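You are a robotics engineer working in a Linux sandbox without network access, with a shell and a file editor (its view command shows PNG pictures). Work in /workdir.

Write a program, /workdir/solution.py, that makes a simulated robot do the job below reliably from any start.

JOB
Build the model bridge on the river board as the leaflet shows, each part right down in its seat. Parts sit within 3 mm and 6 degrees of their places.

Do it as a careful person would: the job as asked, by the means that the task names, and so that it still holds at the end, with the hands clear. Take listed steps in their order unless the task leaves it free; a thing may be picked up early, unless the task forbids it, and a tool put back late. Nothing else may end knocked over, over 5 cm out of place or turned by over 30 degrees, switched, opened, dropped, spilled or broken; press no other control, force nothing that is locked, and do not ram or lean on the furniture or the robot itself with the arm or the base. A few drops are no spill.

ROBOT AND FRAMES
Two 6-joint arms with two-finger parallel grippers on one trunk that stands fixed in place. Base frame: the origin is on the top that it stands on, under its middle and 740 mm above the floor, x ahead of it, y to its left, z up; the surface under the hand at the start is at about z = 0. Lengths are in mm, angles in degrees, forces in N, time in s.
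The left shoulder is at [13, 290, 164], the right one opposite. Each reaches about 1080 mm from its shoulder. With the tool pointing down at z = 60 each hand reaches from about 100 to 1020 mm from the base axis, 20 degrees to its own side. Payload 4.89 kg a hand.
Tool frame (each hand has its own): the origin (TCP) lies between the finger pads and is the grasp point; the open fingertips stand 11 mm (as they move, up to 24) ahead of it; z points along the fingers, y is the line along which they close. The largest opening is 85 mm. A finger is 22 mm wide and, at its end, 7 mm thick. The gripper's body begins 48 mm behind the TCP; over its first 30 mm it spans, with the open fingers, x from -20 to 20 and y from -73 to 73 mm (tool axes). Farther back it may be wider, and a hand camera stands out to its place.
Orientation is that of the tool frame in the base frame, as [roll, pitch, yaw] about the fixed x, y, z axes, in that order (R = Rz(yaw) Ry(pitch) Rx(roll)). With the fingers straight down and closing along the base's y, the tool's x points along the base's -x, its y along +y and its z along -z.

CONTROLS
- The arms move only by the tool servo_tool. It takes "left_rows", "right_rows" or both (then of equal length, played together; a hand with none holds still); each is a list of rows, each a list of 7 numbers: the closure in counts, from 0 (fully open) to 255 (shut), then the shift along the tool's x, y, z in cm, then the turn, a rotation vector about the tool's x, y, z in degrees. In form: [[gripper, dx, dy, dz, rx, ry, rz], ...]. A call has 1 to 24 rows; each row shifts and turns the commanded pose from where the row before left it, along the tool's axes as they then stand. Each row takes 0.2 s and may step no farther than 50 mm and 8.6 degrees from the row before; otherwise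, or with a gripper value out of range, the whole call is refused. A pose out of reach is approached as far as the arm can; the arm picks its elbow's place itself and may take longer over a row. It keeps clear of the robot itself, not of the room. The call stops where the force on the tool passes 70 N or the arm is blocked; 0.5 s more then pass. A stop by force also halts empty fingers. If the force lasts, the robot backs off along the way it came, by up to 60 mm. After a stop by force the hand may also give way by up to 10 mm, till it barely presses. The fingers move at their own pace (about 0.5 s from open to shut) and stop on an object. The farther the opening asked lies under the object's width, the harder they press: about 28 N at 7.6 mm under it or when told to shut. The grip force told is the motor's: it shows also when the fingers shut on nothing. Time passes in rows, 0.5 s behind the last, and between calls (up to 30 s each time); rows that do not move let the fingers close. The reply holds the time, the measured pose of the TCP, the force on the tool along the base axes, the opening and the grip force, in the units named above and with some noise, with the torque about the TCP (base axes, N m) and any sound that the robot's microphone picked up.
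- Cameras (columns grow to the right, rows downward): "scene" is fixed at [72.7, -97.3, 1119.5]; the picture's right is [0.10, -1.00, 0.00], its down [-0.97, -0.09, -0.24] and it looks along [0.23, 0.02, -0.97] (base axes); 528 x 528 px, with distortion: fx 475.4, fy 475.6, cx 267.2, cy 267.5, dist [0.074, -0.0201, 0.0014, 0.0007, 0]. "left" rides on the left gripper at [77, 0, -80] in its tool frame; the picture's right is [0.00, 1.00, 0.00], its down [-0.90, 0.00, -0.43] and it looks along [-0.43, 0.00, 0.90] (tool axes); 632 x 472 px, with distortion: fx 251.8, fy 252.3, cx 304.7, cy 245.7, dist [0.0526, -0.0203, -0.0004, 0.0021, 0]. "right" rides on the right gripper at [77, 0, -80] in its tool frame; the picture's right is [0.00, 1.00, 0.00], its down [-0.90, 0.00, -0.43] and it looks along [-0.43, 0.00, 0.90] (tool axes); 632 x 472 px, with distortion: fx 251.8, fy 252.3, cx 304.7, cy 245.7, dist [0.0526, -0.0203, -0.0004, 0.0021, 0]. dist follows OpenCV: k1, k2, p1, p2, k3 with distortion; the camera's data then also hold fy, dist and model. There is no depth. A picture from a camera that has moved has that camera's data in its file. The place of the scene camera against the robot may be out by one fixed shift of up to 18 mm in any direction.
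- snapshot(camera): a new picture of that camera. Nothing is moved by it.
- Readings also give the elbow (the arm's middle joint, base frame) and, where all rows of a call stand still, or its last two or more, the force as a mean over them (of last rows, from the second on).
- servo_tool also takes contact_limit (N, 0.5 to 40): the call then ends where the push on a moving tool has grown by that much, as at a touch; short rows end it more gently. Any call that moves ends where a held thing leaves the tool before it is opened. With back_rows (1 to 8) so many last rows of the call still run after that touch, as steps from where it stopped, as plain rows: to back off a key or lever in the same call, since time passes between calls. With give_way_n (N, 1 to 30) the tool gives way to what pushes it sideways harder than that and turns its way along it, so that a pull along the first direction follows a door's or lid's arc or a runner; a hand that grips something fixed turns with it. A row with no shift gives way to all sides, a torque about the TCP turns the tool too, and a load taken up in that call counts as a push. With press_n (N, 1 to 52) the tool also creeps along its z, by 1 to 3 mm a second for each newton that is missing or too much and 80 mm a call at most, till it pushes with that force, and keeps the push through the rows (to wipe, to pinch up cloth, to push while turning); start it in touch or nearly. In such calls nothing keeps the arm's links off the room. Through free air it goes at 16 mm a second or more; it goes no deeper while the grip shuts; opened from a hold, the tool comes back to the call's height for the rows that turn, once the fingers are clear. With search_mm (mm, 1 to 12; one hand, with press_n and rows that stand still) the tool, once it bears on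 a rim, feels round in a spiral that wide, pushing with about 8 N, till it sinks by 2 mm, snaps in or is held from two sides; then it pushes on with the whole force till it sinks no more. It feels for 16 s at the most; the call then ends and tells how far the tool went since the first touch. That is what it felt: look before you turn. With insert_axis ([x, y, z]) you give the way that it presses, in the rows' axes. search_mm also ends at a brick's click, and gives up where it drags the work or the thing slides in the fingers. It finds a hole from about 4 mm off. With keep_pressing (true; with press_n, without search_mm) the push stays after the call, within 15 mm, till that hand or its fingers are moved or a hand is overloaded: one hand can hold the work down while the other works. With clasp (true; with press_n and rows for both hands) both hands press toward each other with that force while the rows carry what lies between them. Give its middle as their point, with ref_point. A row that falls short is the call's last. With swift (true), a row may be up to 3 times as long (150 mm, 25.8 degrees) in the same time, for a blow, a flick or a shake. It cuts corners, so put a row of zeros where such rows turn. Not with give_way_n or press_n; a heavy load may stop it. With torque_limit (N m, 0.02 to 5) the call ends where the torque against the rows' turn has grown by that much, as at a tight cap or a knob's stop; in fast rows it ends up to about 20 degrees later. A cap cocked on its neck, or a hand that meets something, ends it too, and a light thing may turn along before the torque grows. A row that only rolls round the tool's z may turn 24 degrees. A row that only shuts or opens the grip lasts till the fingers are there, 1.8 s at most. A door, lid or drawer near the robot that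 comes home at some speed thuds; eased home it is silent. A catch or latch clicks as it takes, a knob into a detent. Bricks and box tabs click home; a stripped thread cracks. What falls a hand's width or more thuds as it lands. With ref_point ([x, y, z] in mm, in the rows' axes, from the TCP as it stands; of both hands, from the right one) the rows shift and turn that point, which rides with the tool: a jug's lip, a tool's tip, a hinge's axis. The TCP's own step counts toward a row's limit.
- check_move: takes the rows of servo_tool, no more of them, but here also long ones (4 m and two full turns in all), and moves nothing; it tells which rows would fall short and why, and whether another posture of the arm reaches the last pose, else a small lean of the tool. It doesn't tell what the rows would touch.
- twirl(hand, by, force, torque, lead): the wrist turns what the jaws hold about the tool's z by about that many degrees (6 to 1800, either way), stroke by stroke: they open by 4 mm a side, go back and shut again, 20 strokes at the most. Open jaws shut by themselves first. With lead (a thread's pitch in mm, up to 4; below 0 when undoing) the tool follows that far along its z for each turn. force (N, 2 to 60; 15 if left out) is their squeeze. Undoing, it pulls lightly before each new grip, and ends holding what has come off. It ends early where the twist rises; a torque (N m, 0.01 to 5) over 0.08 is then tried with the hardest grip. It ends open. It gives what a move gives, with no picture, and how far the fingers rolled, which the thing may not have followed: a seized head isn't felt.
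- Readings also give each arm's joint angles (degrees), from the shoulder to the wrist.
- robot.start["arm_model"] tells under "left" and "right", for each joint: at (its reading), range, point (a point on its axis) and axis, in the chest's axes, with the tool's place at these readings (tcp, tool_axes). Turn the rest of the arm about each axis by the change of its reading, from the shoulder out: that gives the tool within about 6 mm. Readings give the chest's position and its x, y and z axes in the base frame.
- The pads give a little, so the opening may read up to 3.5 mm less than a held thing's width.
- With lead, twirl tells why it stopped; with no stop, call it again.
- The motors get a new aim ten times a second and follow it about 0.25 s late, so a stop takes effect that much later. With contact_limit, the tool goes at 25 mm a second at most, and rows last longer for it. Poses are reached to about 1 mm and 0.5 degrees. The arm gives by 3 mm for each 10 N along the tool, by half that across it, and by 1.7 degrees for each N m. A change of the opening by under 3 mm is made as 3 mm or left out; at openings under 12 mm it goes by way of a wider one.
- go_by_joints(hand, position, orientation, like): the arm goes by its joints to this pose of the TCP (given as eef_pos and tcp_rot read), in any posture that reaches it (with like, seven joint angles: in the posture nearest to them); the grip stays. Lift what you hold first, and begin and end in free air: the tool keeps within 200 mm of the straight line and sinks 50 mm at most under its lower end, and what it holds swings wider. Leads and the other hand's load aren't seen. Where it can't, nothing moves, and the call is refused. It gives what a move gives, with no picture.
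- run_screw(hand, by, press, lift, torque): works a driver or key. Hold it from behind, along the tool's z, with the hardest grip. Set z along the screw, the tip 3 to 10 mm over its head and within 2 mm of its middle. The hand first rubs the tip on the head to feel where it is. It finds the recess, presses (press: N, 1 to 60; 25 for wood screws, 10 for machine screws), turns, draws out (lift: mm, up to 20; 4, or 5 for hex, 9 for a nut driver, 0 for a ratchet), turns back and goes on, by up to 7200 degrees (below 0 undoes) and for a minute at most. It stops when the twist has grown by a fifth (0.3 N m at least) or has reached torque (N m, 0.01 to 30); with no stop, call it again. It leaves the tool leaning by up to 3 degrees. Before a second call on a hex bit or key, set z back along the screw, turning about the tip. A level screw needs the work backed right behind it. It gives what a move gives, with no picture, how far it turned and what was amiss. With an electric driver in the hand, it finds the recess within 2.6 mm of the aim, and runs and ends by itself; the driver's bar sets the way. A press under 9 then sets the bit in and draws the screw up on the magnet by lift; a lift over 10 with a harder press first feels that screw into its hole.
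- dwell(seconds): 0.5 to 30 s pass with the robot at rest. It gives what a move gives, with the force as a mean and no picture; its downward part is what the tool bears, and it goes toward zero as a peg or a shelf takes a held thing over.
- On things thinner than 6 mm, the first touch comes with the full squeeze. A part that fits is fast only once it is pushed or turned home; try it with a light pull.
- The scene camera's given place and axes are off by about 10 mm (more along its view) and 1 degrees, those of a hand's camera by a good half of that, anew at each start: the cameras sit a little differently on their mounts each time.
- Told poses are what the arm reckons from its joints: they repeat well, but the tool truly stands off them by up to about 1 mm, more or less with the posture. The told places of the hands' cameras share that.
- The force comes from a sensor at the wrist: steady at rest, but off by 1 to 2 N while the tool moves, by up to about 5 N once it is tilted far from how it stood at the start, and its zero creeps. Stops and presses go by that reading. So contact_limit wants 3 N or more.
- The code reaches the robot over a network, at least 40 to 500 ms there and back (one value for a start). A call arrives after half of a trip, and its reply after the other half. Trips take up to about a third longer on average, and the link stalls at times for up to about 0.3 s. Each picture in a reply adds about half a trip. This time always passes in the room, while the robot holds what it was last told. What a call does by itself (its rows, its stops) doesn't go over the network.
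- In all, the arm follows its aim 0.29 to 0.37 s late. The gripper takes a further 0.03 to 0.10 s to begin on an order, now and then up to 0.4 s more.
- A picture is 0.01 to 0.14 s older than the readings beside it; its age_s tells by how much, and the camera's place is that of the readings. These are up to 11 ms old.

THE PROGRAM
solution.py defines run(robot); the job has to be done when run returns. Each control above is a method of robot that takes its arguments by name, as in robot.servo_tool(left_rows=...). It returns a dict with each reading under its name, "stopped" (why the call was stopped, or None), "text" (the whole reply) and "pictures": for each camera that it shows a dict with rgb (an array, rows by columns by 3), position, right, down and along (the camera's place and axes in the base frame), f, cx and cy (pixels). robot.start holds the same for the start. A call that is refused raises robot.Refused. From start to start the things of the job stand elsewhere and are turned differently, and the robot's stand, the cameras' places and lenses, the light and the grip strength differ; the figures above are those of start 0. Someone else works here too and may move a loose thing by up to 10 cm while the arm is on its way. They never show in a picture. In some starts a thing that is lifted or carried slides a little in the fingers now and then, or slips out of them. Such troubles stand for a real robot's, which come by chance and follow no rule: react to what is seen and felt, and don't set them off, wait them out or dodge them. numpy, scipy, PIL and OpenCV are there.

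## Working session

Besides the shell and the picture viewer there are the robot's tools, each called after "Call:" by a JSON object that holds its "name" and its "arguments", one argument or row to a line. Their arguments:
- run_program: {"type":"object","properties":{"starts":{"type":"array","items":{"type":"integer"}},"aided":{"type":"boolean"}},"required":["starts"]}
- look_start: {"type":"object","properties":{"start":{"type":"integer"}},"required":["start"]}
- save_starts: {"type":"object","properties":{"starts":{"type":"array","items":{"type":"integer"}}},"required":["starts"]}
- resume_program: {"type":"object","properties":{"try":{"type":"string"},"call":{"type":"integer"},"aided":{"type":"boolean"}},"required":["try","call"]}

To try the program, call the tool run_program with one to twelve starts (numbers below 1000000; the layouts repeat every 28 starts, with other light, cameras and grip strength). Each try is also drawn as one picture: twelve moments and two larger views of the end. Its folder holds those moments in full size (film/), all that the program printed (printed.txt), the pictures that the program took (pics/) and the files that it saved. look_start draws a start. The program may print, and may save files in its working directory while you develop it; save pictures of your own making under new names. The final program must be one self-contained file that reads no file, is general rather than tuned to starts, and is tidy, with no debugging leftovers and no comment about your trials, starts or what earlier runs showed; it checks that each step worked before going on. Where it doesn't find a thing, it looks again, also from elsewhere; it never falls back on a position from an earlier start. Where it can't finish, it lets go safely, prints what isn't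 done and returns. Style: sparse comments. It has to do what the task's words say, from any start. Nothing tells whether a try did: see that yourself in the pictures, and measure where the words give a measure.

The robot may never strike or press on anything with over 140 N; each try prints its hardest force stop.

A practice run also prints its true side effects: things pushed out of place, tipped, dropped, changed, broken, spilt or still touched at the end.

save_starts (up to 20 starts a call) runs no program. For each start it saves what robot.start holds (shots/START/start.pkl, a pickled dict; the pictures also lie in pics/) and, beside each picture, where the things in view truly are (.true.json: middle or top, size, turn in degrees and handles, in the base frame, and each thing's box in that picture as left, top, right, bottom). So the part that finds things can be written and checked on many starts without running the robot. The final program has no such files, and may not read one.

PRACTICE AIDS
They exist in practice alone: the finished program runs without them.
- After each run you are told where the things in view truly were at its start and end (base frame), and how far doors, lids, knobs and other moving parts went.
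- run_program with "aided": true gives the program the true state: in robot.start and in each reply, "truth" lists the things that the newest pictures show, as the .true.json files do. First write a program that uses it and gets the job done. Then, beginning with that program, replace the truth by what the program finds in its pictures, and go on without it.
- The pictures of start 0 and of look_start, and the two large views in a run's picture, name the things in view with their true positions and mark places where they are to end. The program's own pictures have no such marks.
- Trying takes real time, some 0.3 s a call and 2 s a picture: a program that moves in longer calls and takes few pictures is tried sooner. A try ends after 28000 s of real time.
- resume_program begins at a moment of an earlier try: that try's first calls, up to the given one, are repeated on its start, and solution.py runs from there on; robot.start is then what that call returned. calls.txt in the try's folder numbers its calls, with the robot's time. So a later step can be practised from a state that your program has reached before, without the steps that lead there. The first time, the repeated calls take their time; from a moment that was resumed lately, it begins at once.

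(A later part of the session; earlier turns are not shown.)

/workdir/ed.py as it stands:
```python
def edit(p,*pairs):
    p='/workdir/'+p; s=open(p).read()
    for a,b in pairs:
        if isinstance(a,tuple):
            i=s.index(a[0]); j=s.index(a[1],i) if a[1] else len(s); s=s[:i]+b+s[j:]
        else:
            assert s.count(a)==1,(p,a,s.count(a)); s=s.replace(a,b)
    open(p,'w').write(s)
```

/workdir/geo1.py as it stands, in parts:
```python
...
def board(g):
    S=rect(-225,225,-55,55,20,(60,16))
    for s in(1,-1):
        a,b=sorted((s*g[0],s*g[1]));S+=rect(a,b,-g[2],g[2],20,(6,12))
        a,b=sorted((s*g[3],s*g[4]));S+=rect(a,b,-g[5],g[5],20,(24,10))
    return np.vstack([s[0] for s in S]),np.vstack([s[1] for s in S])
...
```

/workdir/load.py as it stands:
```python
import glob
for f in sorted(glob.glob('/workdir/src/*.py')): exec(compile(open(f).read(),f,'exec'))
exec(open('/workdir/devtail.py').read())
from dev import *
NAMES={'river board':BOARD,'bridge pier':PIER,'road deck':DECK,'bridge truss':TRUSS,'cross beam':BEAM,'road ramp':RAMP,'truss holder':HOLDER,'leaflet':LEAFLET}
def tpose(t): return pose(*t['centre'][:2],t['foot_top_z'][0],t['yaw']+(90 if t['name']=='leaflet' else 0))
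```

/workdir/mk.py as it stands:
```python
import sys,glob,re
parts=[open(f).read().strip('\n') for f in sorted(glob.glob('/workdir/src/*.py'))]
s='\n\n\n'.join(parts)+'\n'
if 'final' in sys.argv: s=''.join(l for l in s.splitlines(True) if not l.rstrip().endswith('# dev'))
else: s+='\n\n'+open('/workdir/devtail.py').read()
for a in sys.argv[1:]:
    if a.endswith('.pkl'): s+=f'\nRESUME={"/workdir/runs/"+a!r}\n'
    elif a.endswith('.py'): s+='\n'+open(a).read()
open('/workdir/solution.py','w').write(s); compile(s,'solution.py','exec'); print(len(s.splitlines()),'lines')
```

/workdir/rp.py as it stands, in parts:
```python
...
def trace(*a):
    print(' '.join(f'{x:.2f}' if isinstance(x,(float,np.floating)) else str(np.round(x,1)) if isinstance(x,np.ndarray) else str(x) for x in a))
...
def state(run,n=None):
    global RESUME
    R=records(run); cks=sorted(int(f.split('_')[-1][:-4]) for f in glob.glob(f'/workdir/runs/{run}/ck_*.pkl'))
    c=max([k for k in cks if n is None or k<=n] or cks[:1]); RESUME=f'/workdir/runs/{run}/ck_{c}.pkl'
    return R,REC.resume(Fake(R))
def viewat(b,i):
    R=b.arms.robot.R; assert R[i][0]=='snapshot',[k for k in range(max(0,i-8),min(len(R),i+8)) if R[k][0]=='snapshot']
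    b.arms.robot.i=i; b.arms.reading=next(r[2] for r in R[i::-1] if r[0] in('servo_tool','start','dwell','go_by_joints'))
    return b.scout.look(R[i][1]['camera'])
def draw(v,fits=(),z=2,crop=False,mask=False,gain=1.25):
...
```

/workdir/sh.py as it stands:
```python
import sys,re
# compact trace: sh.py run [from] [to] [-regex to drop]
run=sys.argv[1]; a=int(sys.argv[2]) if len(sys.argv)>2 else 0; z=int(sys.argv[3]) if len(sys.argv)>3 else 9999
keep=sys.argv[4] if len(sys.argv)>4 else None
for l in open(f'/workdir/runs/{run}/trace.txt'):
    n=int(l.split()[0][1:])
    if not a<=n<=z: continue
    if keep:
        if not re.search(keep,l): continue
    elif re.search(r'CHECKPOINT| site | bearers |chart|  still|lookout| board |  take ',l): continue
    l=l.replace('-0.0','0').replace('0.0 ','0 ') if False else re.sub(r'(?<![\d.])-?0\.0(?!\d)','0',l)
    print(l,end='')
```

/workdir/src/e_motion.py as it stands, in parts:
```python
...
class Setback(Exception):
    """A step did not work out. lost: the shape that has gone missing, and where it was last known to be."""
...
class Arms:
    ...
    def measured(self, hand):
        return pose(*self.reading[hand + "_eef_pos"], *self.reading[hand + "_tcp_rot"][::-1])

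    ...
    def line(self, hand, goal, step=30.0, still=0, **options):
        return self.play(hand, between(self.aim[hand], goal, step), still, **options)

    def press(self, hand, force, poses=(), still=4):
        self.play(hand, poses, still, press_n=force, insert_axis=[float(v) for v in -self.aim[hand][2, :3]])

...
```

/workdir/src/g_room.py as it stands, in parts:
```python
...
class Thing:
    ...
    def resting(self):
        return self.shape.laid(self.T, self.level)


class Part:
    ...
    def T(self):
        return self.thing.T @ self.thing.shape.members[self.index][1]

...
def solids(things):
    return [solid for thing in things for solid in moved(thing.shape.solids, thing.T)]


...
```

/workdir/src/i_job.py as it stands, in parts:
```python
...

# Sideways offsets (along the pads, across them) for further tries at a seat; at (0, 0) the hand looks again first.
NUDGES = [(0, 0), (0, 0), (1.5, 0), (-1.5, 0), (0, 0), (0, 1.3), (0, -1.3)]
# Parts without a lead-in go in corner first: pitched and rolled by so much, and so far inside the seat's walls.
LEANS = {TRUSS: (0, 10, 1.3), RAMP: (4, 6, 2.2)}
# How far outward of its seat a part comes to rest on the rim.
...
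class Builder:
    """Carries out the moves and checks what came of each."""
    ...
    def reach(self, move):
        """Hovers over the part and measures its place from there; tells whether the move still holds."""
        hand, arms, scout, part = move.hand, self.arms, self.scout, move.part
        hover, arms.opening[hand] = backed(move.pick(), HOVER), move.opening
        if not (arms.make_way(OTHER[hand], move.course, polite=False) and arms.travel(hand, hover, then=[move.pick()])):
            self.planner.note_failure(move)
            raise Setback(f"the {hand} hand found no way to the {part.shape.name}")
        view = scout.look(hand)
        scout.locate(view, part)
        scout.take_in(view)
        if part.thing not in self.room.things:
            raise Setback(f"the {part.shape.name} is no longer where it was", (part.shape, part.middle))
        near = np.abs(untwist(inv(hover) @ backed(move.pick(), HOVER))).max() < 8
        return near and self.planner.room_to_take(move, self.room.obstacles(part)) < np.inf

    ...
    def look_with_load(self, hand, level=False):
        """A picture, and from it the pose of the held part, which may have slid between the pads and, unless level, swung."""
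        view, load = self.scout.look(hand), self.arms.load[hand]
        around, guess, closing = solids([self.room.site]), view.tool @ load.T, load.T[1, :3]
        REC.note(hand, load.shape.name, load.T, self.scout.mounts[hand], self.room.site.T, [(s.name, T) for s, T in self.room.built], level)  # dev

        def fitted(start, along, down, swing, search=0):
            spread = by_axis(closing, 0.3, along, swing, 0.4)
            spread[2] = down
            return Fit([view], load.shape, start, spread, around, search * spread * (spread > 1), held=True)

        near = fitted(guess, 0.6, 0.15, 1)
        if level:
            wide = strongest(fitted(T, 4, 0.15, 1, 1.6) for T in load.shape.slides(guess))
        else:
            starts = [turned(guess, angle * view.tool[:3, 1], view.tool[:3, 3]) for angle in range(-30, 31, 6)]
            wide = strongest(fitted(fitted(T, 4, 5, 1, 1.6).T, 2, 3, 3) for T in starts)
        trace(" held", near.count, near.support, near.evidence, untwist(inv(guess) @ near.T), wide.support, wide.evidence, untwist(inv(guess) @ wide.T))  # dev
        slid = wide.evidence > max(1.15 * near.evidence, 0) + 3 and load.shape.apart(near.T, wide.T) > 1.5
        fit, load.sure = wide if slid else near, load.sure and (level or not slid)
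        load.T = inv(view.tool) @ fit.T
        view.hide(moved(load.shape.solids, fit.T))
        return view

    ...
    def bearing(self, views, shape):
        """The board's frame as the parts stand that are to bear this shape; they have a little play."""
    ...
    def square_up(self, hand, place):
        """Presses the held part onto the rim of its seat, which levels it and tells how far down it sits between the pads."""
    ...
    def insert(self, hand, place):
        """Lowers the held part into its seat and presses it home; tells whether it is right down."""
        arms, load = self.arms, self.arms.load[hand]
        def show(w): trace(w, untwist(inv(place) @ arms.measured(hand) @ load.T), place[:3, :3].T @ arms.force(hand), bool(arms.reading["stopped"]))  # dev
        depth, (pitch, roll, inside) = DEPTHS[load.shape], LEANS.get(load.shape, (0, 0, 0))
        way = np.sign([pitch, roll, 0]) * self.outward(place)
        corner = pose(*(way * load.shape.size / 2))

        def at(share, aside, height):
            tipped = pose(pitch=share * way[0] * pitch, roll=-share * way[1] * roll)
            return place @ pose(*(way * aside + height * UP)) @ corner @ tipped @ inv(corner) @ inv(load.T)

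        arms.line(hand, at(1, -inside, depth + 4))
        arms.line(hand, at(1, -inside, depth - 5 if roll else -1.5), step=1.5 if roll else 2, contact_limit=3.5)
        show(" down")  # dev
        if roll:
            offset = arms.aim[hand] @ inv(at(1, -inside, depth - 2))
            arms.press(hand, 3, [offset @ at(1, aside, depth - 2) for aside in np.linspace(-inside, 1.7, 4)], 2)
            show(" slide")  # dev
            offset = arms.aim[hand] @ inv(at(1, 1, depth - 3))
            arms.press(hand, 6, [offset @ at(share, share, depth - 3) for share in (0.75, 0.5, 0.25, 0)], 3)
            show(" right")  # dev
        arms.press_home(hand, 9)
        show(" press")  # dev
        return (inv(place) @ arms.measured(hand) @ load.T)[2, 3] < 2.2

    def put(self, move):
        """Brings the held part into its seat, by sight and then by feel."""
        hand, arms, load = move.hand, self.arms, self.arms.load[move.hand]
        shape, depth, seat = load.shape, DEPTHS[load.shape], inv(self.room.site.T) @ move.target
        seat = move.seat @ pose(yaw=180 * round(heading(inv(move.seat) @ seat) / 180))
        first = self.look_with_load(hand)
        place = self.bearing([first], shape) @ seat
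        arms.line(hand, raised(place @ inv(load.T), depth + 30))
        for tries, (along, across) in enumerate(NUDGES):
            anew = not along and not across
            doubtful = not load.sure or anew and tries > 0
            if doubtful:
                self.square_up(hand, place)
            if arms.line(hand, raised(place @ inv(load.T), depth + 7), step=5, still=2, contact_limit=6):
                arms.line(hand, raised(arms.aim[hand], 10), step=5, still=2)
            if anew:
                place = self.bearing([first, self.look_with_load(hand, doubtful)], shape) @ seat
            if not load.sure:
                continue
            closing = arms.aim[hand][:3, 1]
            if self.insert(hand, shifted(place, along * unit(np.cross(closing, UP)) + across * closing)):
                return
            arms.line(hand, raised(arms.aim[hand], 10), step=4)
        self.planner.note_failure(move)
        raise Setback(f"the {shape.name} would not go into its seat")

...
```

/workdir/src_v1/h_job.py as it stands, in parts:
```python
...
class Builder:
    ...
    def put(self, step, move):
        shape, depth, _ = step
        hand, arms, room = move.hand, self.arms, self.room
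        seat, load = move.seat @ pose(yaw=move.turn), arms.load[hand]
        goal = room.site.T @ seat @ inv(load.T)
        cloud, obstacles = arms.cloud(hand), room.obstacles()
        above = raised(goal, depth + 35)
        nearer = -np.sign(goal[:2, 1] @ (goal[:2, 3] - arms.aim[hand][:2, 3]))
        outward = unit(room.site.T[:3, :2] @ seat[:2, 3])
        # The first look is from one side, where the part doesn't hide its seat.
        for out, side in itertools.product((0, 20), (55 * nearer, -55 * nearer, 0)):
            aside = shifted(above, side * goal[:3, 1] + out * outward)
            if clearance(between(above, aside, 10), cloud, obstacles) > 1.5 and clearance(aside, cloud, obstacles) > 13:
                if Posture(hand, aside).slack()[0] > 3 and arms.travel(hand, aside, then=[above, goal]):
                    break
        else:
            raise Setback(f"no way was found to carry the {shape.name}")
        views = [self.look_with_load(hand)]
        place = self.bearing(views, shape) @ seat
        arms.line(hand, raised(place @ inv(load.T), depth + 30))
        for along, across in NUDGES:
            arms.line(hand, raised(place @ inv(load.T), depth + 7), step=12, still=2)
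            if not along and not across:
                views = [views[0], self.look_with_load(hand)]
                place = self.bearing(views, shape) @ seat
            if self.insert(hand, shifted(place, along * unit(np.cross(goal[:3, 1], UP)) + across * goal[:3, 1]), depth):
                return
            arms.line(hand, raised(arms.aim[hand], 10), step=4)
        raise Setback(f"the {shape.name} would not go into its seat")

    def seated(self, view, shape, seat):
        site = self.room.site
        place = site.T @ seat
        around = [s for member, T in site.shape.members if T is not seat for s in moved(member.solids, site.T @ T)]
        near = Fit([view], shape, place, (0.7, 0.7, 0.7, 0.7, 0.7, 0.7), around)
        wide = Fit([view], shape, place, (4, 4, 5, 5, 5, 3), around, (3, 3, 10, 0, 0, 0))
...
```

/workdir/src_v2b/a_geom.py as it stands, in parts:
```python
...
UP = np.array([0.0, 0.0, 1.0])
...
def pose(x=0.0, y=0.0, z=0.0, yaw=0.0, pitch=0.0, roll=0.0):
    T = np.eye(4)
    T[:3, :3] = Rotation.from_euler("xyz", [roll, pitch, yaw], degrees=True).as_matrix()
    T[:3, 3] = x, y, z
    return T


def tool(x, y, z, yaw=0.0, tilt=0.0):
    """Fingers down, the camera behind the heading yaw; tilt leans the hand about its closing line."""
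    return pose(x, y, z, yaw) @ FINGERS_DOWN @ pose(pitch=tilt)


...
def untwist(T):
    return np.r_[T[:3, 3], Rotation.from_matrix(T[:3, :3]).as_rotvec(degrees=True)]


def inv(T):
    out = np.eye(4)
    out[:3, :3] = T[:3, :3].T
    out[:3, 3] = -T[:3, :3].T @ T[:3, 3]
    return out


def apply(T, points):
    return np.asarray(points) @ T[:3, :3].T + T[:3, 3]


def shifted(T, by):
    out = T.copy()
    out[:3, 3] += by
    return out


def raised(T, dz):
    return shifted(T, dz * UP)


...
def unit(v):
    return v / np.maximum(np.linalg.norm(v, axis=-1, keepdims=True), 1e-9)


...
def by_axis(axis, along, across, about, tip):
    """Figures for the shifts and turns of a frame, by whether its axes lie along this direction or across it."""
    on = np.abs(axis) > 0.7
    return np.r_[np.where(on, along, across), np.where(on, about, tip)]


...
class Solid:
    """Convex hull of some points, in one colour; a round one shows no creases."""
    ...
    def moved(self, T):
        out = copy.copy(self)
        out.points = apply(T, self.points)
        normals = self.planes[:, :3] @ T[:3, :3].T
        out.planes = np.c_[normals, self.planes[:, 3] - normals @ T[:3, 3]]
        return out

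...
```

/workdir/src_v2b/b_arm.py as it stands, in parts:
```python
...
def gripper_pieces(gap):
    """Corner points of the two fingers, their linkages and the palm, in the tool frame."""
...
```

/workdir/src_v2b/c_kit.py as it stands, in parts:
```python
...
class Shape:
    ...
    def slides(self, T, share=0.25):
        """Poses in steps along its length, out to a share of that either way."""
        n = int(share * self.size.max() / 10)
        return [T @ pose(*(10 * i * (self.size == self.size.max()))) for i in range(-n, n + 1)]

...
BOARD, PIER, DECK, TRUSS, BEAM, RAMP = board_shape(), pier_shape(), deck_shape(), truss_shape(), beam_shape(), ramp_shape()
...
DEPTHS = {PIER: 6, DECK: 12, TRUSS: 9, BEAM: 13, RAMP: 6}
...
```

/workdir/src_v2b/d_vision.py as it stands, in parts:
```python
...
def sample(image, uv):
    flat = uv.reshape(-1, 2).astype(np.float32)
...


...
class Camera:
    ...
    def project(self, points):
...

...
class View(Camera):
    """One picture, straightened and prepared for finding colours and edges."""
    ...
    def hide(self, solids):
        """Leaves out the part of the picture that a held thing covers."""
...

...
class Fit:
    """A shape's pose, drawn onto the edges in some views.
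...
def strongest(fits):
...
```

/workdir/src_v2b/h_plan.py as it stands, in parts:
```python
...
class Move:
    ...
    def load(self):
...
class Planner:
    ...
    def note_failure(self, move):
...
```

```bash
cd /workdir && python sh.py 018_start5 0 260 'down|slide|right \[|press|RESULT|SETB|felt' | cut -c1-200
```

```text
#19  down [1.9 -2.3 6.8 -5.9 -3.9 -0.1] [0 0.5 -0.5] False
#20  slide [0.3 0.4 4.4 -6.0 -4.2 0] [7.8 -1.3 1.9] False
#21  right [-0.3 0.5 -0.5 -0.1 -0.4 -0.1] [1.0 1.3 4.6] False
#22  press [-0.4 0.4 -0.8 -0.1 -0.3 -0.1] [1.8 1.2 7.5] False
#22 RESULT 0 0 0 True [-0.4 0.4 -0.8 -0.1 -0.3 -0.1]
#26  felt [-0.9 0.1 -3.0 -0.1 0.3 0] [-1.7 3.1 13.2]
#31  down [2.1 -2.1 7.3 -6.1 -4.0 -0.2] [0.7 0.4 0.4] True
#32  slide [0.3 0.9 6.0 -6.2 -4.6 -0.1] [7.7 -1.8 1.5] False
#33  right [-0.2 0.7 -0.1 0.1 -0.6 -0.1] [1.9 1.7 3.7] False
#34  press [-0.2 0.7 -0.1 0.1 -0.5 -0.1] [2.7 1.9 7.2] False
#34 RESULT -1.50 0 0 True [-1.7 0.7 -0.1 0.1 -0.5 -0.1]
#38  felt [-0.6 0 -1.0 0.1 0.1 -0.1] [-1.2 3.0 13.0]
#43  down [2.0 -1.7 6.5 -6.3 -3.7 -0.1] [-0.1 0.8 -0.5] False
#44  slide [-1.0 0.6 4.6 -6.5 -3.7 0.1] [5.5 -3.0 2.1] False
#45  right [-1.0 0.6 0.5 -0.2 -0.1 0.3] [-1.4 -1.1 4.8] False
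#46  press [-1.1 0.6 0.1 -0.2 0 0.3] [0.6 -0.2 7.0] False
#46 RESULT 1.50 0 0 True [0.4 0.6 0.1 -0.2 0 0.3]
#50  felt [0.2 0.2 -0.3 0.3 0.4 -0.2] [-1.6 3.4 13.7]
#55  down [1.7 -2.2 7.4 -5.9 -3.8 -0.2] [0.2 1.1 -0.4] False
#56  slide [-0.5 1.1 4.2 -6.1 -4.1 -0.2] [6.7 -3.7 1.7] False
#57  right [-1.1 1.0 0 0 -0.3 0] [1.0 0.4 4.6] False
#58  press [-1.1 1.0 0 0 -0.3 0] [1.7 0.5 7.8] False
#58 RESULT 0 1.50 0 True [-1.1 2.5 0 0 -0.3 0]
#62  felt [-0.2 0 -0.6 0 0.5 0] [-1.5 3.1 13.1]
#67  down [1.9 -1.5 8.0 -6.0 -4.1 -0.1] [-0.8 0.9 0.9] True
#68  slide [-1.2 2.1 7.0 -6.0 -4.3 -0.1] [-0.2 0.4 0.5] False
#69  right [-2.5 2.2 6.0 0 0 -0.2] [-6.1 6.9 6.9] False
#70  press [-2.5 2.2 6.0 -0.1 0 -0.2] [-6.6 7.8 7.7] False
#70 RESULT 0 -1.50 0 False [-2.5 0.7 6.0 -0.1 0 -0.2]
#74  felt [2.0 -1.5 0.1 0.4 -0.3 -0.1] [-1.2 3.1 13.2]
#79  down [2.0 -2.4 8.8 -6.2 -3.8 -0.2] [-0.5 0.6 0.8] True
#80  slide [-0.7 2.1 8.4 -6.1 -4.0 -0.2] [0.8 -0.2 2.4] False
#81  right [-0.9 1.5 7.0 -0.1 0.3 -0.2] [-2.5 2.5 5.9] False
#82  press [-0.9 1.4 7.0 -0.1 0.3 -0.3] [-2.4 2.5 7.3] False
#82 RESULT 0 0 2 False [-0.6 1.4 7.0 -0.1 2.3 -0.3]
#87  felt [0.3 -0.8 0.1 0.2 0.2 0.3] [-0.1 0.9 16.5]
#92  down [2.2 -2.4 9.8 -5.9 -3.9 0] [-1.0 1.3 -0.2] True
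#93  slide [-1.2 1.2 6.6 -6.0 -3.9 0] [0.7 -0.7 0.7] False
#94  right [-1.8 1.0 4.5 -0.2 0.3 -0.1] [-5.7 1.8 5.8] False
#95  press [-1.8 1.1 4.4 -0.1 0.3 -0.1] [-5.5 2.4 7.7] False
#95 RESULT 0 0 -2 False [-1.9 1.1 4.3 -0.1 -1.7 -0.1]
#99  felt [1.4 -0.5 0.1 0.4 -0.1 -0.2] [-0.5 2.3 13.6]
#104  down [2.0 -2.5 7.2 -6.1 -3.8 -0.4] [0.3 0.3 2.4] False
#105  slide [-0.3 1.2 6.5 -6.1 -4.3 -0.4] [4.6 -2.2 2.1] False
#106  right [-0.7 0.6 5.7 -0.2 0 0.1] [-0.3 2.5 5.0] False
#107  press [-0.7 0.6 5.5 -0.3 -0.1 0.1] [0 0.9 7.4] False
#107 RESULT -2.50 0 0 False [-3.2 0.6 5.5 -0.3 -0.1 0.1]
#111  felt [0.3 -0.3 -0.1 0.8 0.2 0] [-0.3 2.8 13.3]
#116  down [1.1 -2.3 15.6 -6.0 -3.6 -0.1] [-3.1 0.7 -1.0] True
#117  slide [-1.5 1.5 13.0 -5.9 -4.1 -0.2] [-1.6 0.2 0.2] False
#118  right [-0.9 0.4 7.4 -0.3 -0.1 -0.4] [-3.1 2.9 5.1] False
#119  press [-0.8 0.4 7.4 -0.4 0 -0.4] [-2.2 3.2 7.7] False
#119 RESULT 2.50 0 0 False [1.7 0.4 7.4 -0.4 0 -0.4]
#123  felt [0.8 -0.5 1.2 0.2 0.2 0.3] [-2.2 2.8 14.0]
#128  down [1.5 -1.7 7.6 -6.0 -4.3 -0.4] [-0.8 0.6 1.4] True
#129  slide [-1.7 0.9 7.8 -6.1 -4.3 -0.2] [1.1 -3.1 3.3] False
#130  right [-1.7 0.7 7.4 -0.1 -0.1 -0.3] [-4.0 1.9 6.1] False
#131  press [-1.7 0.7 7.3 -0.2 -0.1 -0.3] [-3.9 2.6 7.3] False
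#131 RESULT -1 1 2 False [-2.4 1.7 7.4 -0.2 1.9 -0.3]
#135  felt [0.6 0 -0.4 0.5 0.1 0.4] [-1.7 2.5 14.0]
#140  down [1.4 -2.2 10.0 -6.0 -3.7 -0.3] [0.1 1.0 1.3] True
#141  slide [-1.7 1.8 8.1 -6.0 -3.8 -0.4] [0.2 1.1 0.2] False
#142  right [-1.0 0.8 6.9 0 0.3 -0.5] [-2.0 5.5 7.4] False
#143  press [-1.0 0.7 6.9 -0.1 0.3 -0.5] [-2.6 5.7 8.3] False
#143 RESULT 1 -1 -2 False [-0.2 -0.3 6.9 -0.1 -1.7 -0.5]
#147  felt [0.8 0.6 0.3 0.6 -0.6 0.4] [-4.6 1.9 14.8]
#152  down [1.5 -2.0 8.8 -6.0 -3.8 -0.1] [-0.7 0.5 1.8] True
#153  slide [-1.6 1.8 8.7 -6.1 -3.8 0.1] [0.4 -0.3 2.0] False
#154  right [-1.1 1.2 8.0 0 0.2 -0.1] [-3.6 2.3 6.1] False
#155  press [-1.1 1.1 8.0 -0.1 0.2 -0.1] [-3.7 2.4 7.0] False
#155 RESULT 0 0 0 False [-1.1 1.1 8.0 -0.1 0.2 -0.1]
#162  down [3.3 -2.3 6.4 -6.1 -4.3 -0.1] [0.6 0.4 0.3] False
#163  slide [0.7 0.8 6.5 -6.2 -4.4 0] [6.4 -2.4 2.7] False
#164  right [0.4 0.5 5.3 -0.1 0 0.3] [-0.9 2.9 5.3] False
#165  press [0.5 0.5 5.2 -0.1 -0.2 0.3] [1.2 2.3 7.6] False
#169  felt [0 -0.1 -1.2 0.4 -0.3 -0.2] [-0.6 1.8 14.1]
#174  down [2.4 -2.0 8.0 -6.2 -3.4 -0.2] [0.3 0.8 1.7] True
#175  slide [-0.3 1.4 8.3 -6.2 -3.4 -0.3] [3.5 0.4 3.2] False
#176  right [-0.5 0.8 6.6 0 0.3 0.1] [-2.2 2.4 5.2] False
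#177  press [-0.5 0.7 6.6 -0.1 0.1 0] [-0.1 2.0 7.5] False
#181  down [2.5 -3.1 7.8 -6.0 -3.8 0] [-0.1 -0.3 2.1] True
#182  slide [-1.5 0.9 7.8 -6.0 -3.8 0] [1.0 0 1.4] False
#183  right [0 0.1 6.3 0 0.3 0.1] [-1.7 0.5 7.0] False
#184  press [0 0.1 6.3 0 0.3 0.1] [-0.8 -0.7 7.8] False
#188  down [2.1 -2.4 7.7 -6.1 -4.2 -0.4] [0.1 1.2 1.4] True
#189  slide [0.6 0.7 7.6 -6.2 -4.6 -0.4] [5.9 -2.7 2.5] False
#190  right [-0.4 0.5 6.5 0.1 0 0] [-0.4 2.2 6.1] False
#191  press [-0.4 0.5 6.5 0.1 0 0] [1.7 3.5 8.5] False
#195  felt [0.3 -0.5 0.4 0.1 -0.3 -0.1] [-0.2 2.1 13.9]
#200  down [2.5 -2.1 7.5 -6.3 -3.7 -0.1] [0.1 0.7 1.5] True
#201  slide [-1.0 2.1 7.6 -6.4 -3.7 0] [0.8 -1.1 2.3] False
#202  right [0.1 1.0 6.1 -0.1 0.2 0] [-0.6 1.7 5.4] False
#203  press [0.1 1.0 6.1 -0.1 0.2 0] [0.8 0.3 7.5] False
#207  down [1.8 -2.5 7.3 -5.9 -3.7 0] [-0.1 0.9 2.0] False
#208  slide [-0.9 0.8 7.6 -6.1 -3.9 0.2] [3.2 -2.7 2.3] False
#209  right [-1.1 0.9 6.1 0.1 0.4 0.2] [-2.6 1.4 5.9] False
#210  press [-0.9 0.8 6.1 0.2 0.4 0.3] [-2.9 2.2 7.3] False
#214  down [2.1 -2.4 7.0 -6.3 -4.1 -0.2] [-0.2 0.8 1.9] False
#215  slide [-0.8 2.3 7.4 -6.2 -4.2 -0.3] [0.7 -0.3 1.2] False
#216  right [0.1 0.6 6.0 -0.1 -0.2 -0.1] [-1.7 2.6 5.7] False
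#217  press [0.1 0.7 5.8 0 -0.3 -0.3] [0.8 1.2 7.7] False
#218 SETBACK the ramp would not go into its seat 779.70 None
#222 SETBACK the left hand found no way to the ramp 788.90 None
#222 SETBACK the left hand found no way to the ramp 788.90 None
#222 SETBACK the left hand found no way to the ramp 788.90 None
#222 SETBACK the left hand found no way to the ramp 788.90 None
#242  down [2.8 -2.5 7.3 -6.0 -4.0 -0.3] [0.3 -0.5 0.5] False
#243  slide [1.0 0.2 5.0 -6.2 -4.3 -0.1] [8.0 -2.2 2.6] False
#244  right [0 0.5 -0.2 -0.2 -0.4 -0.1] [2.5 1.0 4.4] False
#245  press [-0.1 0.5 -0.5 -0.2 -0.4 -0.1] [3.4 0.1 7.2] False
#245 RESULT 0 0 0 True [-0.1 0.5 -0.5 -0.2 -0.4 -0.1]
#249  felt [-1.3 -0.1 -1.8 0.4 0.6 -0.1] [-1.7 -3.6 12.7]
#254  down [2.5 -2.1 6.2 -6.1 -4.0 -0.1] [-0.2 -0.1 -0.7] False
#255  slide [0.8 0.8 3.8 -6.2 -4.3 -0.1] [7.2 -2.8 1.9] False
#256  right [-0.2 1.4 -0.4 -0.3 -0.1 -0.2] [1.5 -0.2 4.3] False
#257  press [-0.1 1.4 -0.9 -0.3 0.1 -0.2] [2.5 -1.0 7.0] False
#257 RESULT -1.50 0 0 True [-1.6 1.4 -0.9 -0.3 0.1 -0.2]
```

```bash
cd /workdir && python sh.py 018_start5 0 200 'held|site' | cut -c1-200; ls runs/018_start5 | head -20
```

```text
#14  held 210 0.63 47.07 [0.7 0.3 0.1 0.1 -0.9 -0.1] 0.63 47.01 [0.6 0.4 0.1 0.3 -0.8 -0.1]
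#14  site 67 0.84 [-0.3 0.2 0.4 -0.1 0.4 0.1]
#17  held 210 0.63 46.73 [0 0.1 0 0.2 0.1 0.1] 0.63 47.19 [0 0.2 -0.1 0.3 0.1 0.1]
#17  site 131 0.80 [0 -0.3 -0.5 0.2 -0.1 -0.2]
#29  held 192 0.56 34.41 [0.1 -0.1 -0.2 0.1 -0.5 0.1] 0.56 36.98 [-0.4 -0.1 0.2 0.1 -0.1 0.1]
#29  site 121 0.62 [-0.7 -0.3 0.3 -0.1 -0.1 -0.2]
#41  held 210 0.51 30.30 [0.4 -0.2 0 -0.3 -0.2 0] 0.62 42.74 [1.3 0 -0.7 0 -1.1 0.1]
#41  site 135 0.46 [-1.3 0.7 -1.9 0.3 0.3 0]
#53  held 175 0.65 42.77 [0.7 0.1 0.2 0 -2.0 0] 0.65 42.73 [0.8 0.1 0.2 0 -2.0 0]
#53  site 126 0.47 [-0.2 0 0.2 0.1 0 0]
#65  held 173 0.64 41.51 [0.5 0.1 -0.2 0.2 -2.1 0.1] 0.64 41.44 [0.6 0.1 -0.2 0.2 -2.1 0.1]
#65  site 127 0.45 [2.5 1.5 -1.3 0.1 -0.1 0.2]
#77  held 170 0.64 40.96 [0.3 -0.2 0.7 0.2 -1.5 -0.3] 0.64 40.88 [0.3 -0.2 0.7 0.2 -1.6 -0.3]
#77  site 128 0.46 [0 -0.2 0.2 0 -0.1 -0.1]
#90  held 168 0.61 36.57 [0.3 -0.2 0.5 -0.2 -1.3 0] 0.63 38.89 [1.6 -0.1 -0.1 -0.2 -2.7 -0.1]
#90  site 129 0.44 [0 0.2 -0.3 0 0 0]
#102  held 166 0.62 37.57 [-0.1 -0.1 0.4 -0.4 -0.9 -0.2] 0.62 37.57 [-0.1 -0.1 0.4 -0.4 -0.9 -0.2]
#102  site 126 0.46 [0 -0.2 0.3 0 -0.1 -0.1]
#114  held 165 0.63 39.38 [0.4 -0.1 0.6 -0.2 -1.7 0.2] 0.63 39.79 [-1.1 0 0.1 0 2.1 0.6]
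#114  site 128 0.44 [0 0.2 -0.3 0 0 0]
#126  held 167 0.61 36.65 [0 0.1 0.2 -0.4 -0.6 0.2] 0.61 36.65 [0 0.1 0.2 -0.4 -0.6 0.2]
#126  site 128 0.45 [0 0.1 0 0 0 0]
#138  held 165 0.62 37.44 [0.1 -0.1 0.4 0.2 -1.3 -0.2] 0.62 37.43 [0.1 -0.1 0.4 0.2 -1.3 -0.2]
#138  site 126 0.46 [0 -0.3 0.3 0 0 0]
#150  held 162 0.62 37.29 [0.1 0 0.3 -0.1 -0.7 0] 0.62 37.29 [0.1 0 0.3 -0.1 -0.7 0]
#150  site 128 0.46 [0 -0.1 -0.1 0 -0.1 -0.1]
#157  held 158 0.66 40.16 [0 0.1 0.1 0.1 -0.3 0.1] 0.66 40.31 [0 0.2 0.1 0.3 -0.4 0.2]
#157  site 56 0.87 [-3.7 -0.1 2.7 -0.4 0 -0.3]
#160  held 157 0.66 40.20 [0 0.1 0 0.2 0 0.1] 0.66 40.13 [0 0.2 0.1 0.4 -0.1 0.1]
#160  site 113 0.85 [0 -0.1 0.1 0 0 0]
#172  held 157 0.63 37.04 [0.1 0.1 -0.7 0.3 -1.3 0.1] 0.65 38.87 [-0.7 0.1 -0.6 0.4 0.7 0.3]
#172  site 112 0.84 [-0.1 0 -0.1 0 0 0]
#198  held 157 0.66 40.28 [0 0.1 -0.1 0.2 -0.1 0] 0.66 40.28 [0 0.1 -0.1 0.2 -0.1 0]
#198  site 112 0.45 [0.1 -0.1 0.1 0 0 0]
calls.txt
ck_0.pkl
ck_218.pkl
ck_222.pkl
ck_442.pkl
ck_452.pkl
ck_686.pkl
film
film.png
notes.pkl
pics
printed.txt
rec.pkl
solution.py
trace.txt
```

```bash
cd /workdir && export OMP_NUM_THREADS=1 OPENBLAS_NUM_THREADS=1 && cat > e.py <<'E'
exec(open('rp.py').read())
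run='018_start5'
R,b=state(run,0)
N={}
with open(f'runs/{run}/notes.pkl','rb') as f:
    while True:
        try: n=pickle.load(f); N[n[0]]=n
        except EOFError: break
ims=[]
for i in (17,65,160):
    _,hand,name,LT,mount,site,built,level=N[i]
    v=viewat(b,i); g=v.tool@LT
    b.room.site.T=site
    around=solids([b.room.site])
    f=Fit([v],RAMP,g,(3,0.3,3,0.4,3,0.4),around,held=True); f.others=around; f.held=True
    trace(i,untwist(LT),f.support,untwist(inv(g)@f.T),f.doubt)
    v.hide(moved(RAMP.solids,f.T))
    s=Fit([v],b.room.site.shape,b.room.site.resting(),(3,3,1,.15,.15,1),[],(4,4,0,0,0,1)); trace(s.count,s.doubt)
    im=draw(v,[f,s],z=1.5); ims.append(im[:, 230:700])
cv2.imwrite('v/a.png',np.hstack(ims))
E
python e.py; python -c "
import json,glob
print(json.load(open(sorted(glob.glob('/workdir/shots/5/*.true.json')+glob.glob('/workdir/shots/5/pics/*.true.json'))[0])))" | cut -c1-700
```

```text
17 [ 13.1   0.3  33.6  -0.2 179.3  -0.1] 0.63 [ 0.   0.1 -0.1  0.2  0.1  0.1] [0.1 0.1 0.1 0.2 0.1 0.1]
68 [0.  0.1 0.3 0.1 0.1 0. ]
65 [ 11.2   0.4  29.4   0.1 175.9  -0.7] 0.65 [ 0.6  0.1 -0.2  0.1 -2.2  0.1] [0.  0.1 0.1 0.3 0.1 0.1]
64 [0.  0.2 0.4 0.1 0.1 0. ]
160 [  9.8   0.   27.3  -0.1 165.6   0.5] 0.66 [-0.   0.1  0.   0.2 -0.   0.1] [0.  0.1 0.1 0.3 0.1 0.1]
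56 [0.1 0.2 0.4 0.1 0.1 0.1]
{'time_s': 0.0, 'things': [{'name': 'river board', 'centre': [140.0, 68.0, 10.0], 'size': [450.0, 110.0, 20.0], 'yaw': -91.0, 'tilt': 0, 'foot_top_z': [0.0, 20.0]}, {'name': 'bridge pier', 'centre': [307.0, 236.0, 23.0], 'size': [24.0, 56.0, 46.0], 'yaw': 21.0, 'tilt': 0, 'foot_top_z': [0.0, 46.0]}, {'name': 'road ramp', 'centre': [221.0, -219.0, 24.0], 'size': [110.0, 44.0, 48.0], 'yaw': -8.0, 'tilt': 0, 'foot_top_z': [0.0, 48.0]}, {'name': 'bridge pier', 'centre': [-82.0, 80.0, 23.0], 'size': [24.0, 56.0, 46.0], 'yaw': -135.0, 'tilt': 0, 'foot_top_z': [0.0, 46.0]}, {'name': 'road ramp', 'centre': [350.0, -345.0, 24.0], 'size': [110.0, 44.0, 48.0], 'yaw': -122.0, 'tilt': 0, 'foot_top_z': [0
```

View /workdir/v/a.png

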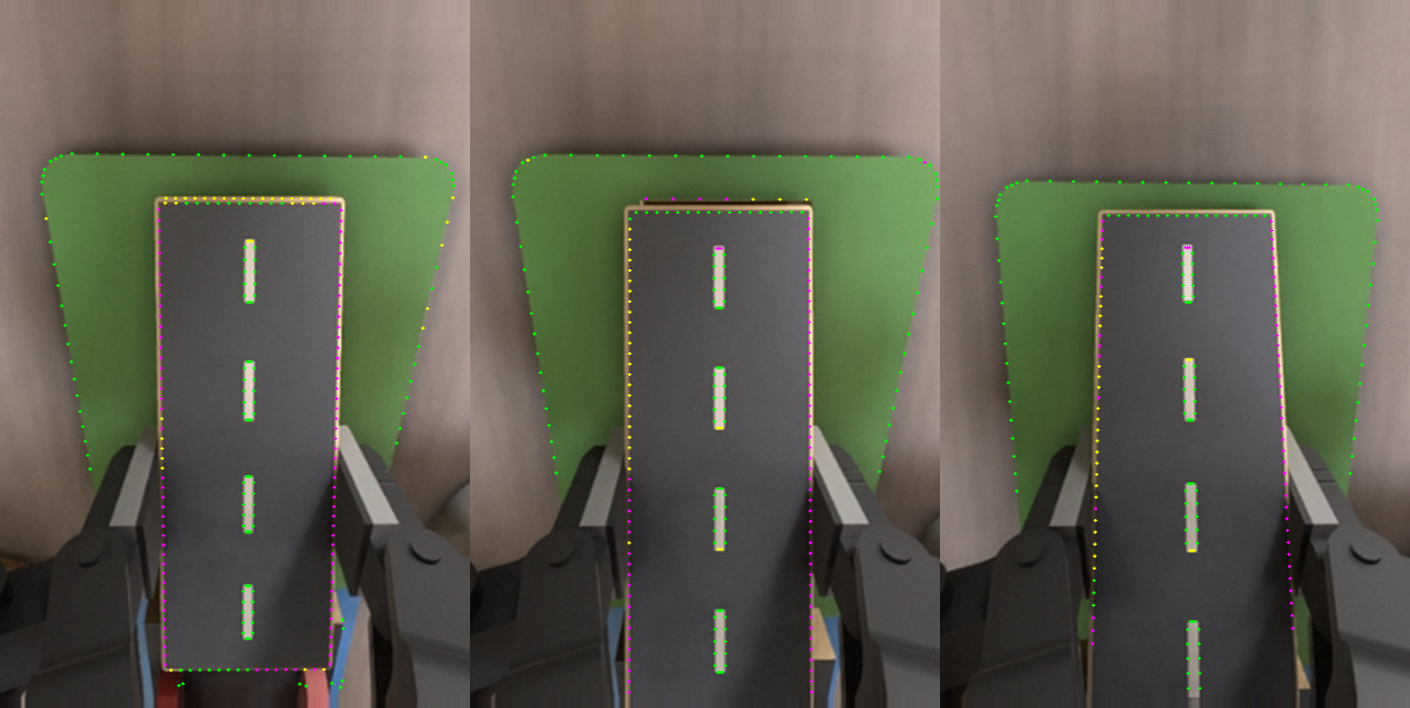

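```bash
cd /workdir && export OMP_NUM_THREADS=1 OPENBLAS_NUM_THREADS=1 && cat > held_set.py <<'E'
exec(open('rp.py').read())
import os
out=[]
for d in sorted(glob.glob('runs/01[4-6]_*')):
    run=d[5:]
    if not os.path.exists(d+'/notes.pkl') or run.startswith('015'): continue
    try: R,b=state(run)
    except Exception as e: print(run,e); continue
    last=-99
    with open(f'{d}/notes.pkl','rb') as f:
        while True:
            try: n=pickle.load(f)
            except EOFError: break
            first=n[0]-last>12; last=n[0]
            if first:
                rd=next(r[2] for r in R[n[0]::-1] if r[0]=='servo_tool'); rd={k:v for k,v in rd.items() if k!='pictures'}
                out.append((run,n,R[n[0]][2]['pictures'][n[1]],rd,b.scout.told[n[1]],b.scout.tints[n[1]]))
pickle.dump(out,open('held_set.pkl','wb')); print(len(out))
E
python held_set.py; cat > hs.py <<'E'
exec(open('rp.py').read())
def held(name):
    for run,n,pic,rd,told,tints in pickle.load(open('held_set.pkl','rb')):
        if n[2]!=name: continue
        h=n[1]; T=pose(*rd[h+'_eef_pos'],*rd[h+'_tcp_rot'][::-1])
        v=View(pic,T@told,n[4],list(tints),[Solid(apply(T,p)) for p in gripper_pieces(rd[h+'_finger_gap'])],[]); v.tool=T; v.hand=h
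        yield run,n,v,T@n[3]
E
cat > e.py <<'E'
exec(open('hs.py').read())
for sh in (RAMP,TRUSS,DECK,BEAM,PIER):
    rows=[]
    for run,n,v,g in held(sh.name):
        cl=n[3][1,:3]; sp=by_axis(cl,0.3,3,3,0.4); sp[2]=2
        f=Fit([v],sh,g,sp,moved(BOARD.solids,n[5]),held=True); f=Fit([v],sh,f.T,sp,moved(BOARD.solids,n[5]),held=True)
        cam=apply(inv(g),v.T[:3,3]); e=untwist(inv(g)@f.T)
        # expressed toward the camera
        ax=0 if abs(cl[1])>0.7 else 1; s=np.sign(cam[ax]); sw=e[4] if ax==0 else -e[3]
        rows.append([e[ax]*s,e[2],sw*s,f.support])
        if sh is RAMP: trace(run,n[0],cam,e,f.support,f.count)
    trace(sh.name,len(rows),np.median(rows,0),np.percentile(rows,[16,84],axis=0).T.ravel())
E
python e.py
```

```text
71
016_start13 291 [-78.9   1.   95.8] [ 0.6 -0.7 -0.6 -1.1 -0.7 -0.5] 0.61 216
016_start13 320 [-20.6   1.6 131. ] [ 0.5  0.4 -0.6  0.1 -0.8 -0.1] 0.62 192
016_start14 254 [-64.9  -2.2 119.4] [ 0.4 -0.   0.4 -0.3 -1.2 -0.2] 0.64 210
016_start14 279 [ 97.1   1.2 128.6] [-0.2 -0.1  0.  -0.  -0.1 -0.1] 0.73 248
016_start18 251 [-67.2  -6.8 125.5] [ 0.8 -0.   0.3 -0.1 -1.4 -0.1] 0.69 184
016_start18 292 [-71.   -6.3 113.2] [ 0.1  0.1  0.5 -0.  -0.7 -0. ] 0.61 210
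016_start21 222 [-64.7  -4.3 114.4] [ 0.6  0.5 -0.6  0.7 -0.6  0.3] 0.61 210
016_start21 246 [-64.3  -4.3 114.9] [ 0.9  0.1 -0.9 -0.4 -0.9 -0.2] 0.62 210
016_start26 323 [-76.6   3.7 100.9] [-0.  -0.1  0.4 -0.3 -0.5  0. ] 0.59 213
016_start26 354 [-30.5  -1.8 142.1] [ 0.8 -0.  -4.8 -0.2 -1.6 -0.2] 0.52 192
016_start5 277 [-55.9  -5.7 102. ] [ 0.4  0.5 -0.1  0.5 -1.2 -0. ] 0.61 192
016_start5 301 [-68.4   1.1 118. ] [ 0.5 -0.  -0.1 -0.3 -1.  -0. ] 0.66 210
016_start9 254 [-64.9  -1.2 114.5] [ 0.2  0.2  0.4  0.2 -0.6  0.2] 0.73 210
016_start9 278 [100.2   1.2 128. ] [-0.5 -0.1 -0.5  0.1  0.3  0.1] 0.70 248
ramp 14 [-0.5 -0.1  0.7  0.6] [-0.8 -0.2 -0.6  0.4  0.5  1.2  0.6  0.7]
truss 15 [-0.2  0.1  0.2  0.7] [-0.6  0.1 -0.5  0.7  0.   0.5  0.7  0.8]
deck 7 [-0.1 -0.2 -0.1  0.8] [-0.2  0.1 -0.8  0.1 -0.2  0.1  0.8  0.9]
beam 21 [ 0.3  0.7 -0.1  0.7] [-0.1  0.7 -0.2  1.3 -0.4  0.2  0.6  0.9]
pier 14 [ 0.8  0.5 -0.6  0.6] [ 0.2  1.2 -0.6  1.2 -1.1 -0.   0.5  0.8]
```

```bash
cd /workdir && export OMP_NUM_THREADS=1 OPENBLAS_NUM_THREADS=1 && cat > e.py <<'E'
exec(open('hs.py').read())
slope=pose(z=28,pitch=-np.degrees(np.arctan2(40,110)))
P=[];Q=[]
for run,n,v,g in held('ramp'):
    if run=='016_start26' and n[0]==354: continue
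    f=Fit([v],RAMP,g,(3,.3,.4,.4,.05,.4),[],held=True)
    T=f.T@slope
    s=np.arange(-64,64,0.1); img=cv2.cvtColor(v.rgb,cv2.COLOR_RGB2GRAY).astype(np.float32)
    prof=sample(img,v.project(apply(T,np.c_[s,0*s,0*s]))[0])
    d=ndimage.gaussian_filter1d(prof,2,order=1)
    ed=[]
    for x0,sg in [(-57.5,-1)]+[(x+e,-np.sign(e)) for x in (-42,-14,14,42) for e in (-7,7)]+[(57.5,1)]:
        m=np.abs(s-x0)<2; w=np.maximum(sg*d[m],0)**3; ed.append((s[m]*w).sum()/w.sum()-x0)
    t=np.arange(-25,25,0.1); cr=[]
    for x in (-45,-30,45):
        pr=np.mean([sample(img,v.project(apply(T,np.c_[0*t+x+k,t,0*t]))[0]) for k in range(-4,5)],0); d=ndimage.gaussian_filter1d(pr,2,order=1)
        e=[]
        for y0,sg in ((-21,-1),(21,1)):
            m=np.abs(t-y0)<1.5; w=np.maximum(sg*d[m],0)**3; e.append((t[m]*w).sum()/w.sum())
        cr.append((e[1]-e[0])/2)
    print(run,np.round(apply(inv(g),v.T[:3,3])).astype(int),np.round(untwist(inv(g)@f.T)[[0,2]],1),np.round(ed,2),np.round(cr,2))
E
python e.py
```

```text
016_start13 [-79   1  96] [-0.  -0.1] [ 0.33  0.07  0.15 -0.18 -0.02 -0.24  0.13  0.04  0.29 -0.  ] [20.62 20.68 21.02]
016_start13 [-21   2 131] [-0.2  0.1] [ 0.5  -0.34  0.06 -0.27  0.16 -0.12  0.21  0.06  0.54  0.32] [20.73 20.76 21.45]
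016_start14 [-65  -2 119] [-0.2  0.7] [-0.12 -0.33 -0.16 -0.23  0.05 -0.02  0.22  0.07  0.47 -0.06] [20.93 20.96 21.01]
016_start14 [ 97   1 129] [-0.3 -0.1] [ 0.84 -0.49  0.14 -0.77 -0.18 -0.59  0.25 -0.42  0.06  0.64] [20.78 20.81 20.81]
016_start18 [-67  -7 126] [-0.3  1.2] [ 0.33 -0.07  0.13 -0.16  0.05 -0.31  0.17 -0.05  0.22 -0.24] [20.74 20.81 20.8 ]
016_start18 [-71  -6 113] [-0.2  0.8] [-0.08 -0.31  0.04 -0.24  0.13 -0.26  0.15 -0.08  0.3  -0.28] [20.92 20.93 20.9 ]
016_start21 [-65  -4 114] [ 0.4 -0.4] [-0.04 -0.41  0.02 -0.24  0.08 -0.23  0.14 -0.22  0.29 -0.53] [20.83 21.25 20.95]
016_start21 [-64  -4 115] [ 0.3 -0.3] [ 0.21 -0.24  0.07 -0.25  0.1  -0.31  0.14 -0.18  0.29 -0.64] [20.7  20.71 20.83]
016_start26 [-77   4 101] [-0.4  0.6] [-0.12 -0.25  0.11 -0.18  0.3  -0.28  0.28 -0.13  0.28 -0.4 ] [20.94 20.88 20.71]
016_start5 [-56  -6 102] [ 0.1 -0.2] [-0.08 -0.33 -0.05 -0.3   0.14 -0.05  0.51  0.25  1.06  0.57] [20.98 21.04 21.17]
016_start5 [-68   1 118] [ 0.2 -0.1] [-0.33 -0.43 -0.2  -0.31  0.09 -0.14  0.2   0.09  0.53  0.03] [21.04 21.1  21.1 ]
016_start9 [-65  -1 115] [-0.   0.6] [-0.07 -0.18  0.07 -0.19 -0.07 -0.12  0.13 -0.05  0.35 -0.24] [20.87 20.94 20.91]
016_start9 [100   1 128] [-0.2 -0. ] [ 0.33 -0.44  0.54 -0.15  0.46 -0.51 -0.21 -0.52  0.21  0.54] [20.76 20.79 20.97]
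```

```bash
cd /workdir && python - <<'E'
from ed import edit
edit('src/i_job.py',
("""# Sideways offsets (along the pads, across them) for further tries at a seat; at (0, 0) the hand looks again first.
NUDGES = [(0, 0), (0, 0), (1.5, 0), (-1.5, 0), (0, 0), (0, 1.3), (0, -1.3)]
""","""# Sideways offsets (along the pads, across them) for one try at a seat after the other.
NUDGES = [(0, 0), (0, 0), (1.5, 0), (-1.5, 0), (0, 1.3), (0, -1.3)]
"""),
("LEANS = {TRUSS: (0, 10, 1.3), RAMP: (4, 6, 2.2)}","LEANS = {TRUSS: (0, 10, 1.5), RAMP: (4, 6, 2.2)}"),
("""        near = fitted(guess, 0.6, 0.15, 1)
        if level:
            wide = strongest(fitted(T, 4, 0.15, 1, 1.6) for T in load.shape.slides(guess))
""","""        # Only on a long part does a slight swing show reliably.
        sway = 1 if load.shape.size.max() > 150 else 0.03
        near = fitted(guess, 0.6, 0.15, sway)
        if level:
            wide = strongest(fitted(T, 4, 0.15, sway, 1.6) for T in load.shape.slides(guess))
"""),
("search * spread * (spread > 1)","search * spread * (spread > 1)"),
("for aside in np.linspace(-inside, 1.7, 4)]","for aside in np.linspace(-inside, inside, 4)]"),
("""            offset = arms.aim[hand] @ inv(at(1, 1, depth - 3))
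            arms.press(hand, 6, [offset @ at(share, share, depth - 3) for share in (0.75, 0.5, 0.25, 0)], 3)
""","""            offset = arms.aim[hand] @ inv(at(1, 0.7 * inside, depth - 3))
            arms.press(hand, 6, [offset @ at(share, min(0.7, share) * inside, depth - 3) for share in (0.75, 0.5, 0.25, 0)], 3)
"""),
(("        first = self.look_with_load(hand)\n","        self.planner.note_failure(move)\n        raise Setback(f\"the {shape.name} would not"),
"""        views = [self.look_with_load(hand)]
        place = self.bearing(views, shape) @ seat
        arms.line(hand, raised(place @ inv(load.T), depth + 30))
        for along, across in NUDGES:
            squared = not load.sure
            if squared:
                self.square_up(hand, place)
            if arms.line(hand, raised(place @ inv(load.T), depth + 7), step=5, still=2, contact_limit=6):
                arms.line(hand, raised(arms.aim[hand], 10), step=5, still=2)
            place = self.bearing(views + [self.look_with_load(hand, squared)], shape) @ seat
            if load.sure:
                closing = arms.aim[hand][:3, 1]
                if self.insert(hand, shifted(place, along * unit(np.cross(closing, UP)) + across * closing)):
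                    return
                # A try may have turned the part in the fingers and nudged the board.
                arms.line(hand, raised(arms.aim[hand], 10), step=4)
                views, load.sure = [], False
"""))
E
cat > tr_ramp.py <<'E'
_put=Builder.put
def put(self,move):
    hand, arms, load = move.hand, self.arms, self.arms.load[move.hand]
    if load.shape is not RAMP: return _put(self,move)
    shape, depth, seat = load.shape, DEPTHS[load.shape], move.seat
    first = self.look_with_load(hand)
    place = self.bearing([first], shape) @ seat
    arms.line(hand, raised(place @ inv(load.T), depth + 30))
    for k,(dx,dy,dp) in enumerate([(0,0,0),(0,-1.5,0),(1.5,0,0),(0,1.5,0),(-1.5,0,0),(0,0,2),(0,0,-2),(-1,1,2),(1,-1,-2),(-2.3,0,0),(2.3,0,0),(0,0,0)]):
        if k: self.square_up(hand, place)
        arms.line(hand, raised(place @ inv(load.T), depth + 7), step=5, still=2)
        place = self.bearing([first]*(k==0)+[self.look_with_load(hand, k>0)], shape) @ seat
        ok=self.insert(hand, place@pose(dx,dy,0,pitch=dp))
        trace('RESULT',dx,dy,dp,ok,untwist(inv(place) @ arms.measured(hand) @ load.T))
        arms.line(hand, raised(arms.aim[hand], 12), step=4)
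    load.sure=False
    try: _put(self,move)
    except Setback: raise SystemExit
Builder.put=put
_co=Builder.carry_out
def co(self,move):
    _co(self,move)
    if move.part.shape is RAMP: raise SystemExit
Builder.carry_out=co
_run=run
def run(robot):
    try: _run(robot)
    except SystemExit: pass
E
python mk.py 016_start5/ck_267.pkl tr_ramp.py
```

```text
2214 lines
```

Call:
{"name": "resume_program", "arguments": {
  "try": "016_start5",
  "call": 267
}}

```text
start 5: the program ran to its end; ended at 792 s after 230 calls; force stops 0; side effects: bridge ramp0 is still touched; picture: runs/019_start5/film.png
truly, at the start (base frame, mm): river board middle [140.0, 68.0, 10.0], turned -91.0 degrees; bridge pier middle [307.0, 236.0, 23.0], turned 21.0 degrees; road ramp middle [221.0, -219.0, 24.0], turned -8.0 degrees; bridge pier middle [-82.0, 80.0, 23.0], turned -135.0 degrees; road ramp middle [350.0, -345.0, 24.0], turned -122.0 degrees; road deck middle [218.0, 410.0, 7.0], turned -43.0 degrees; bridge truss middle [264.0, 65.0, 48.0], turned -110.0 degrees; bridge truss middle [306.0, 50.0, 48.0], turned -110.0 degrees; cross beam middle [244.0, 239.0, 10.0], turned 49.0 degrees; cross beam middle [376.0, -234.0, 10.0], turned -92.0 degrees; leaflet middle [457.0, 51.0, 133.0], turned -90.0 degrees; truss holder middle [285.0, 57.0, 13.0], turned -110.0 degrees
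truly, at the end (base frame, mm): river board middle [132.0, 53.0, 10.0], turned -93.0 degrees; road ramp middle [125.0, -107.0, 53.0], turned 86.0 degrees; bridge pier middle [127.0, -34.0, 37.0], turned 87.0 degrees; road ramp middle [350.0, -345.0, 24.0], turned -122.0 degrees; road deck middle [132.0, 54.0, 55.0], turned 87.0 degrees; bridge truss middle [154.0, 53.0, 89.0], turned -93.0 degrees; bridge truss middle [110.0, 55.0, 89.0], turned -93.0 degrees; cross beam middle [134.0, 96.0, 122.0], turned 88.0 degrees; truss holder middle [285.0, 57.0, 13.0], turned -110.0 degrees; leaflet middle [457.0, 51.0, 133.0], turned -90.0 degrees
```

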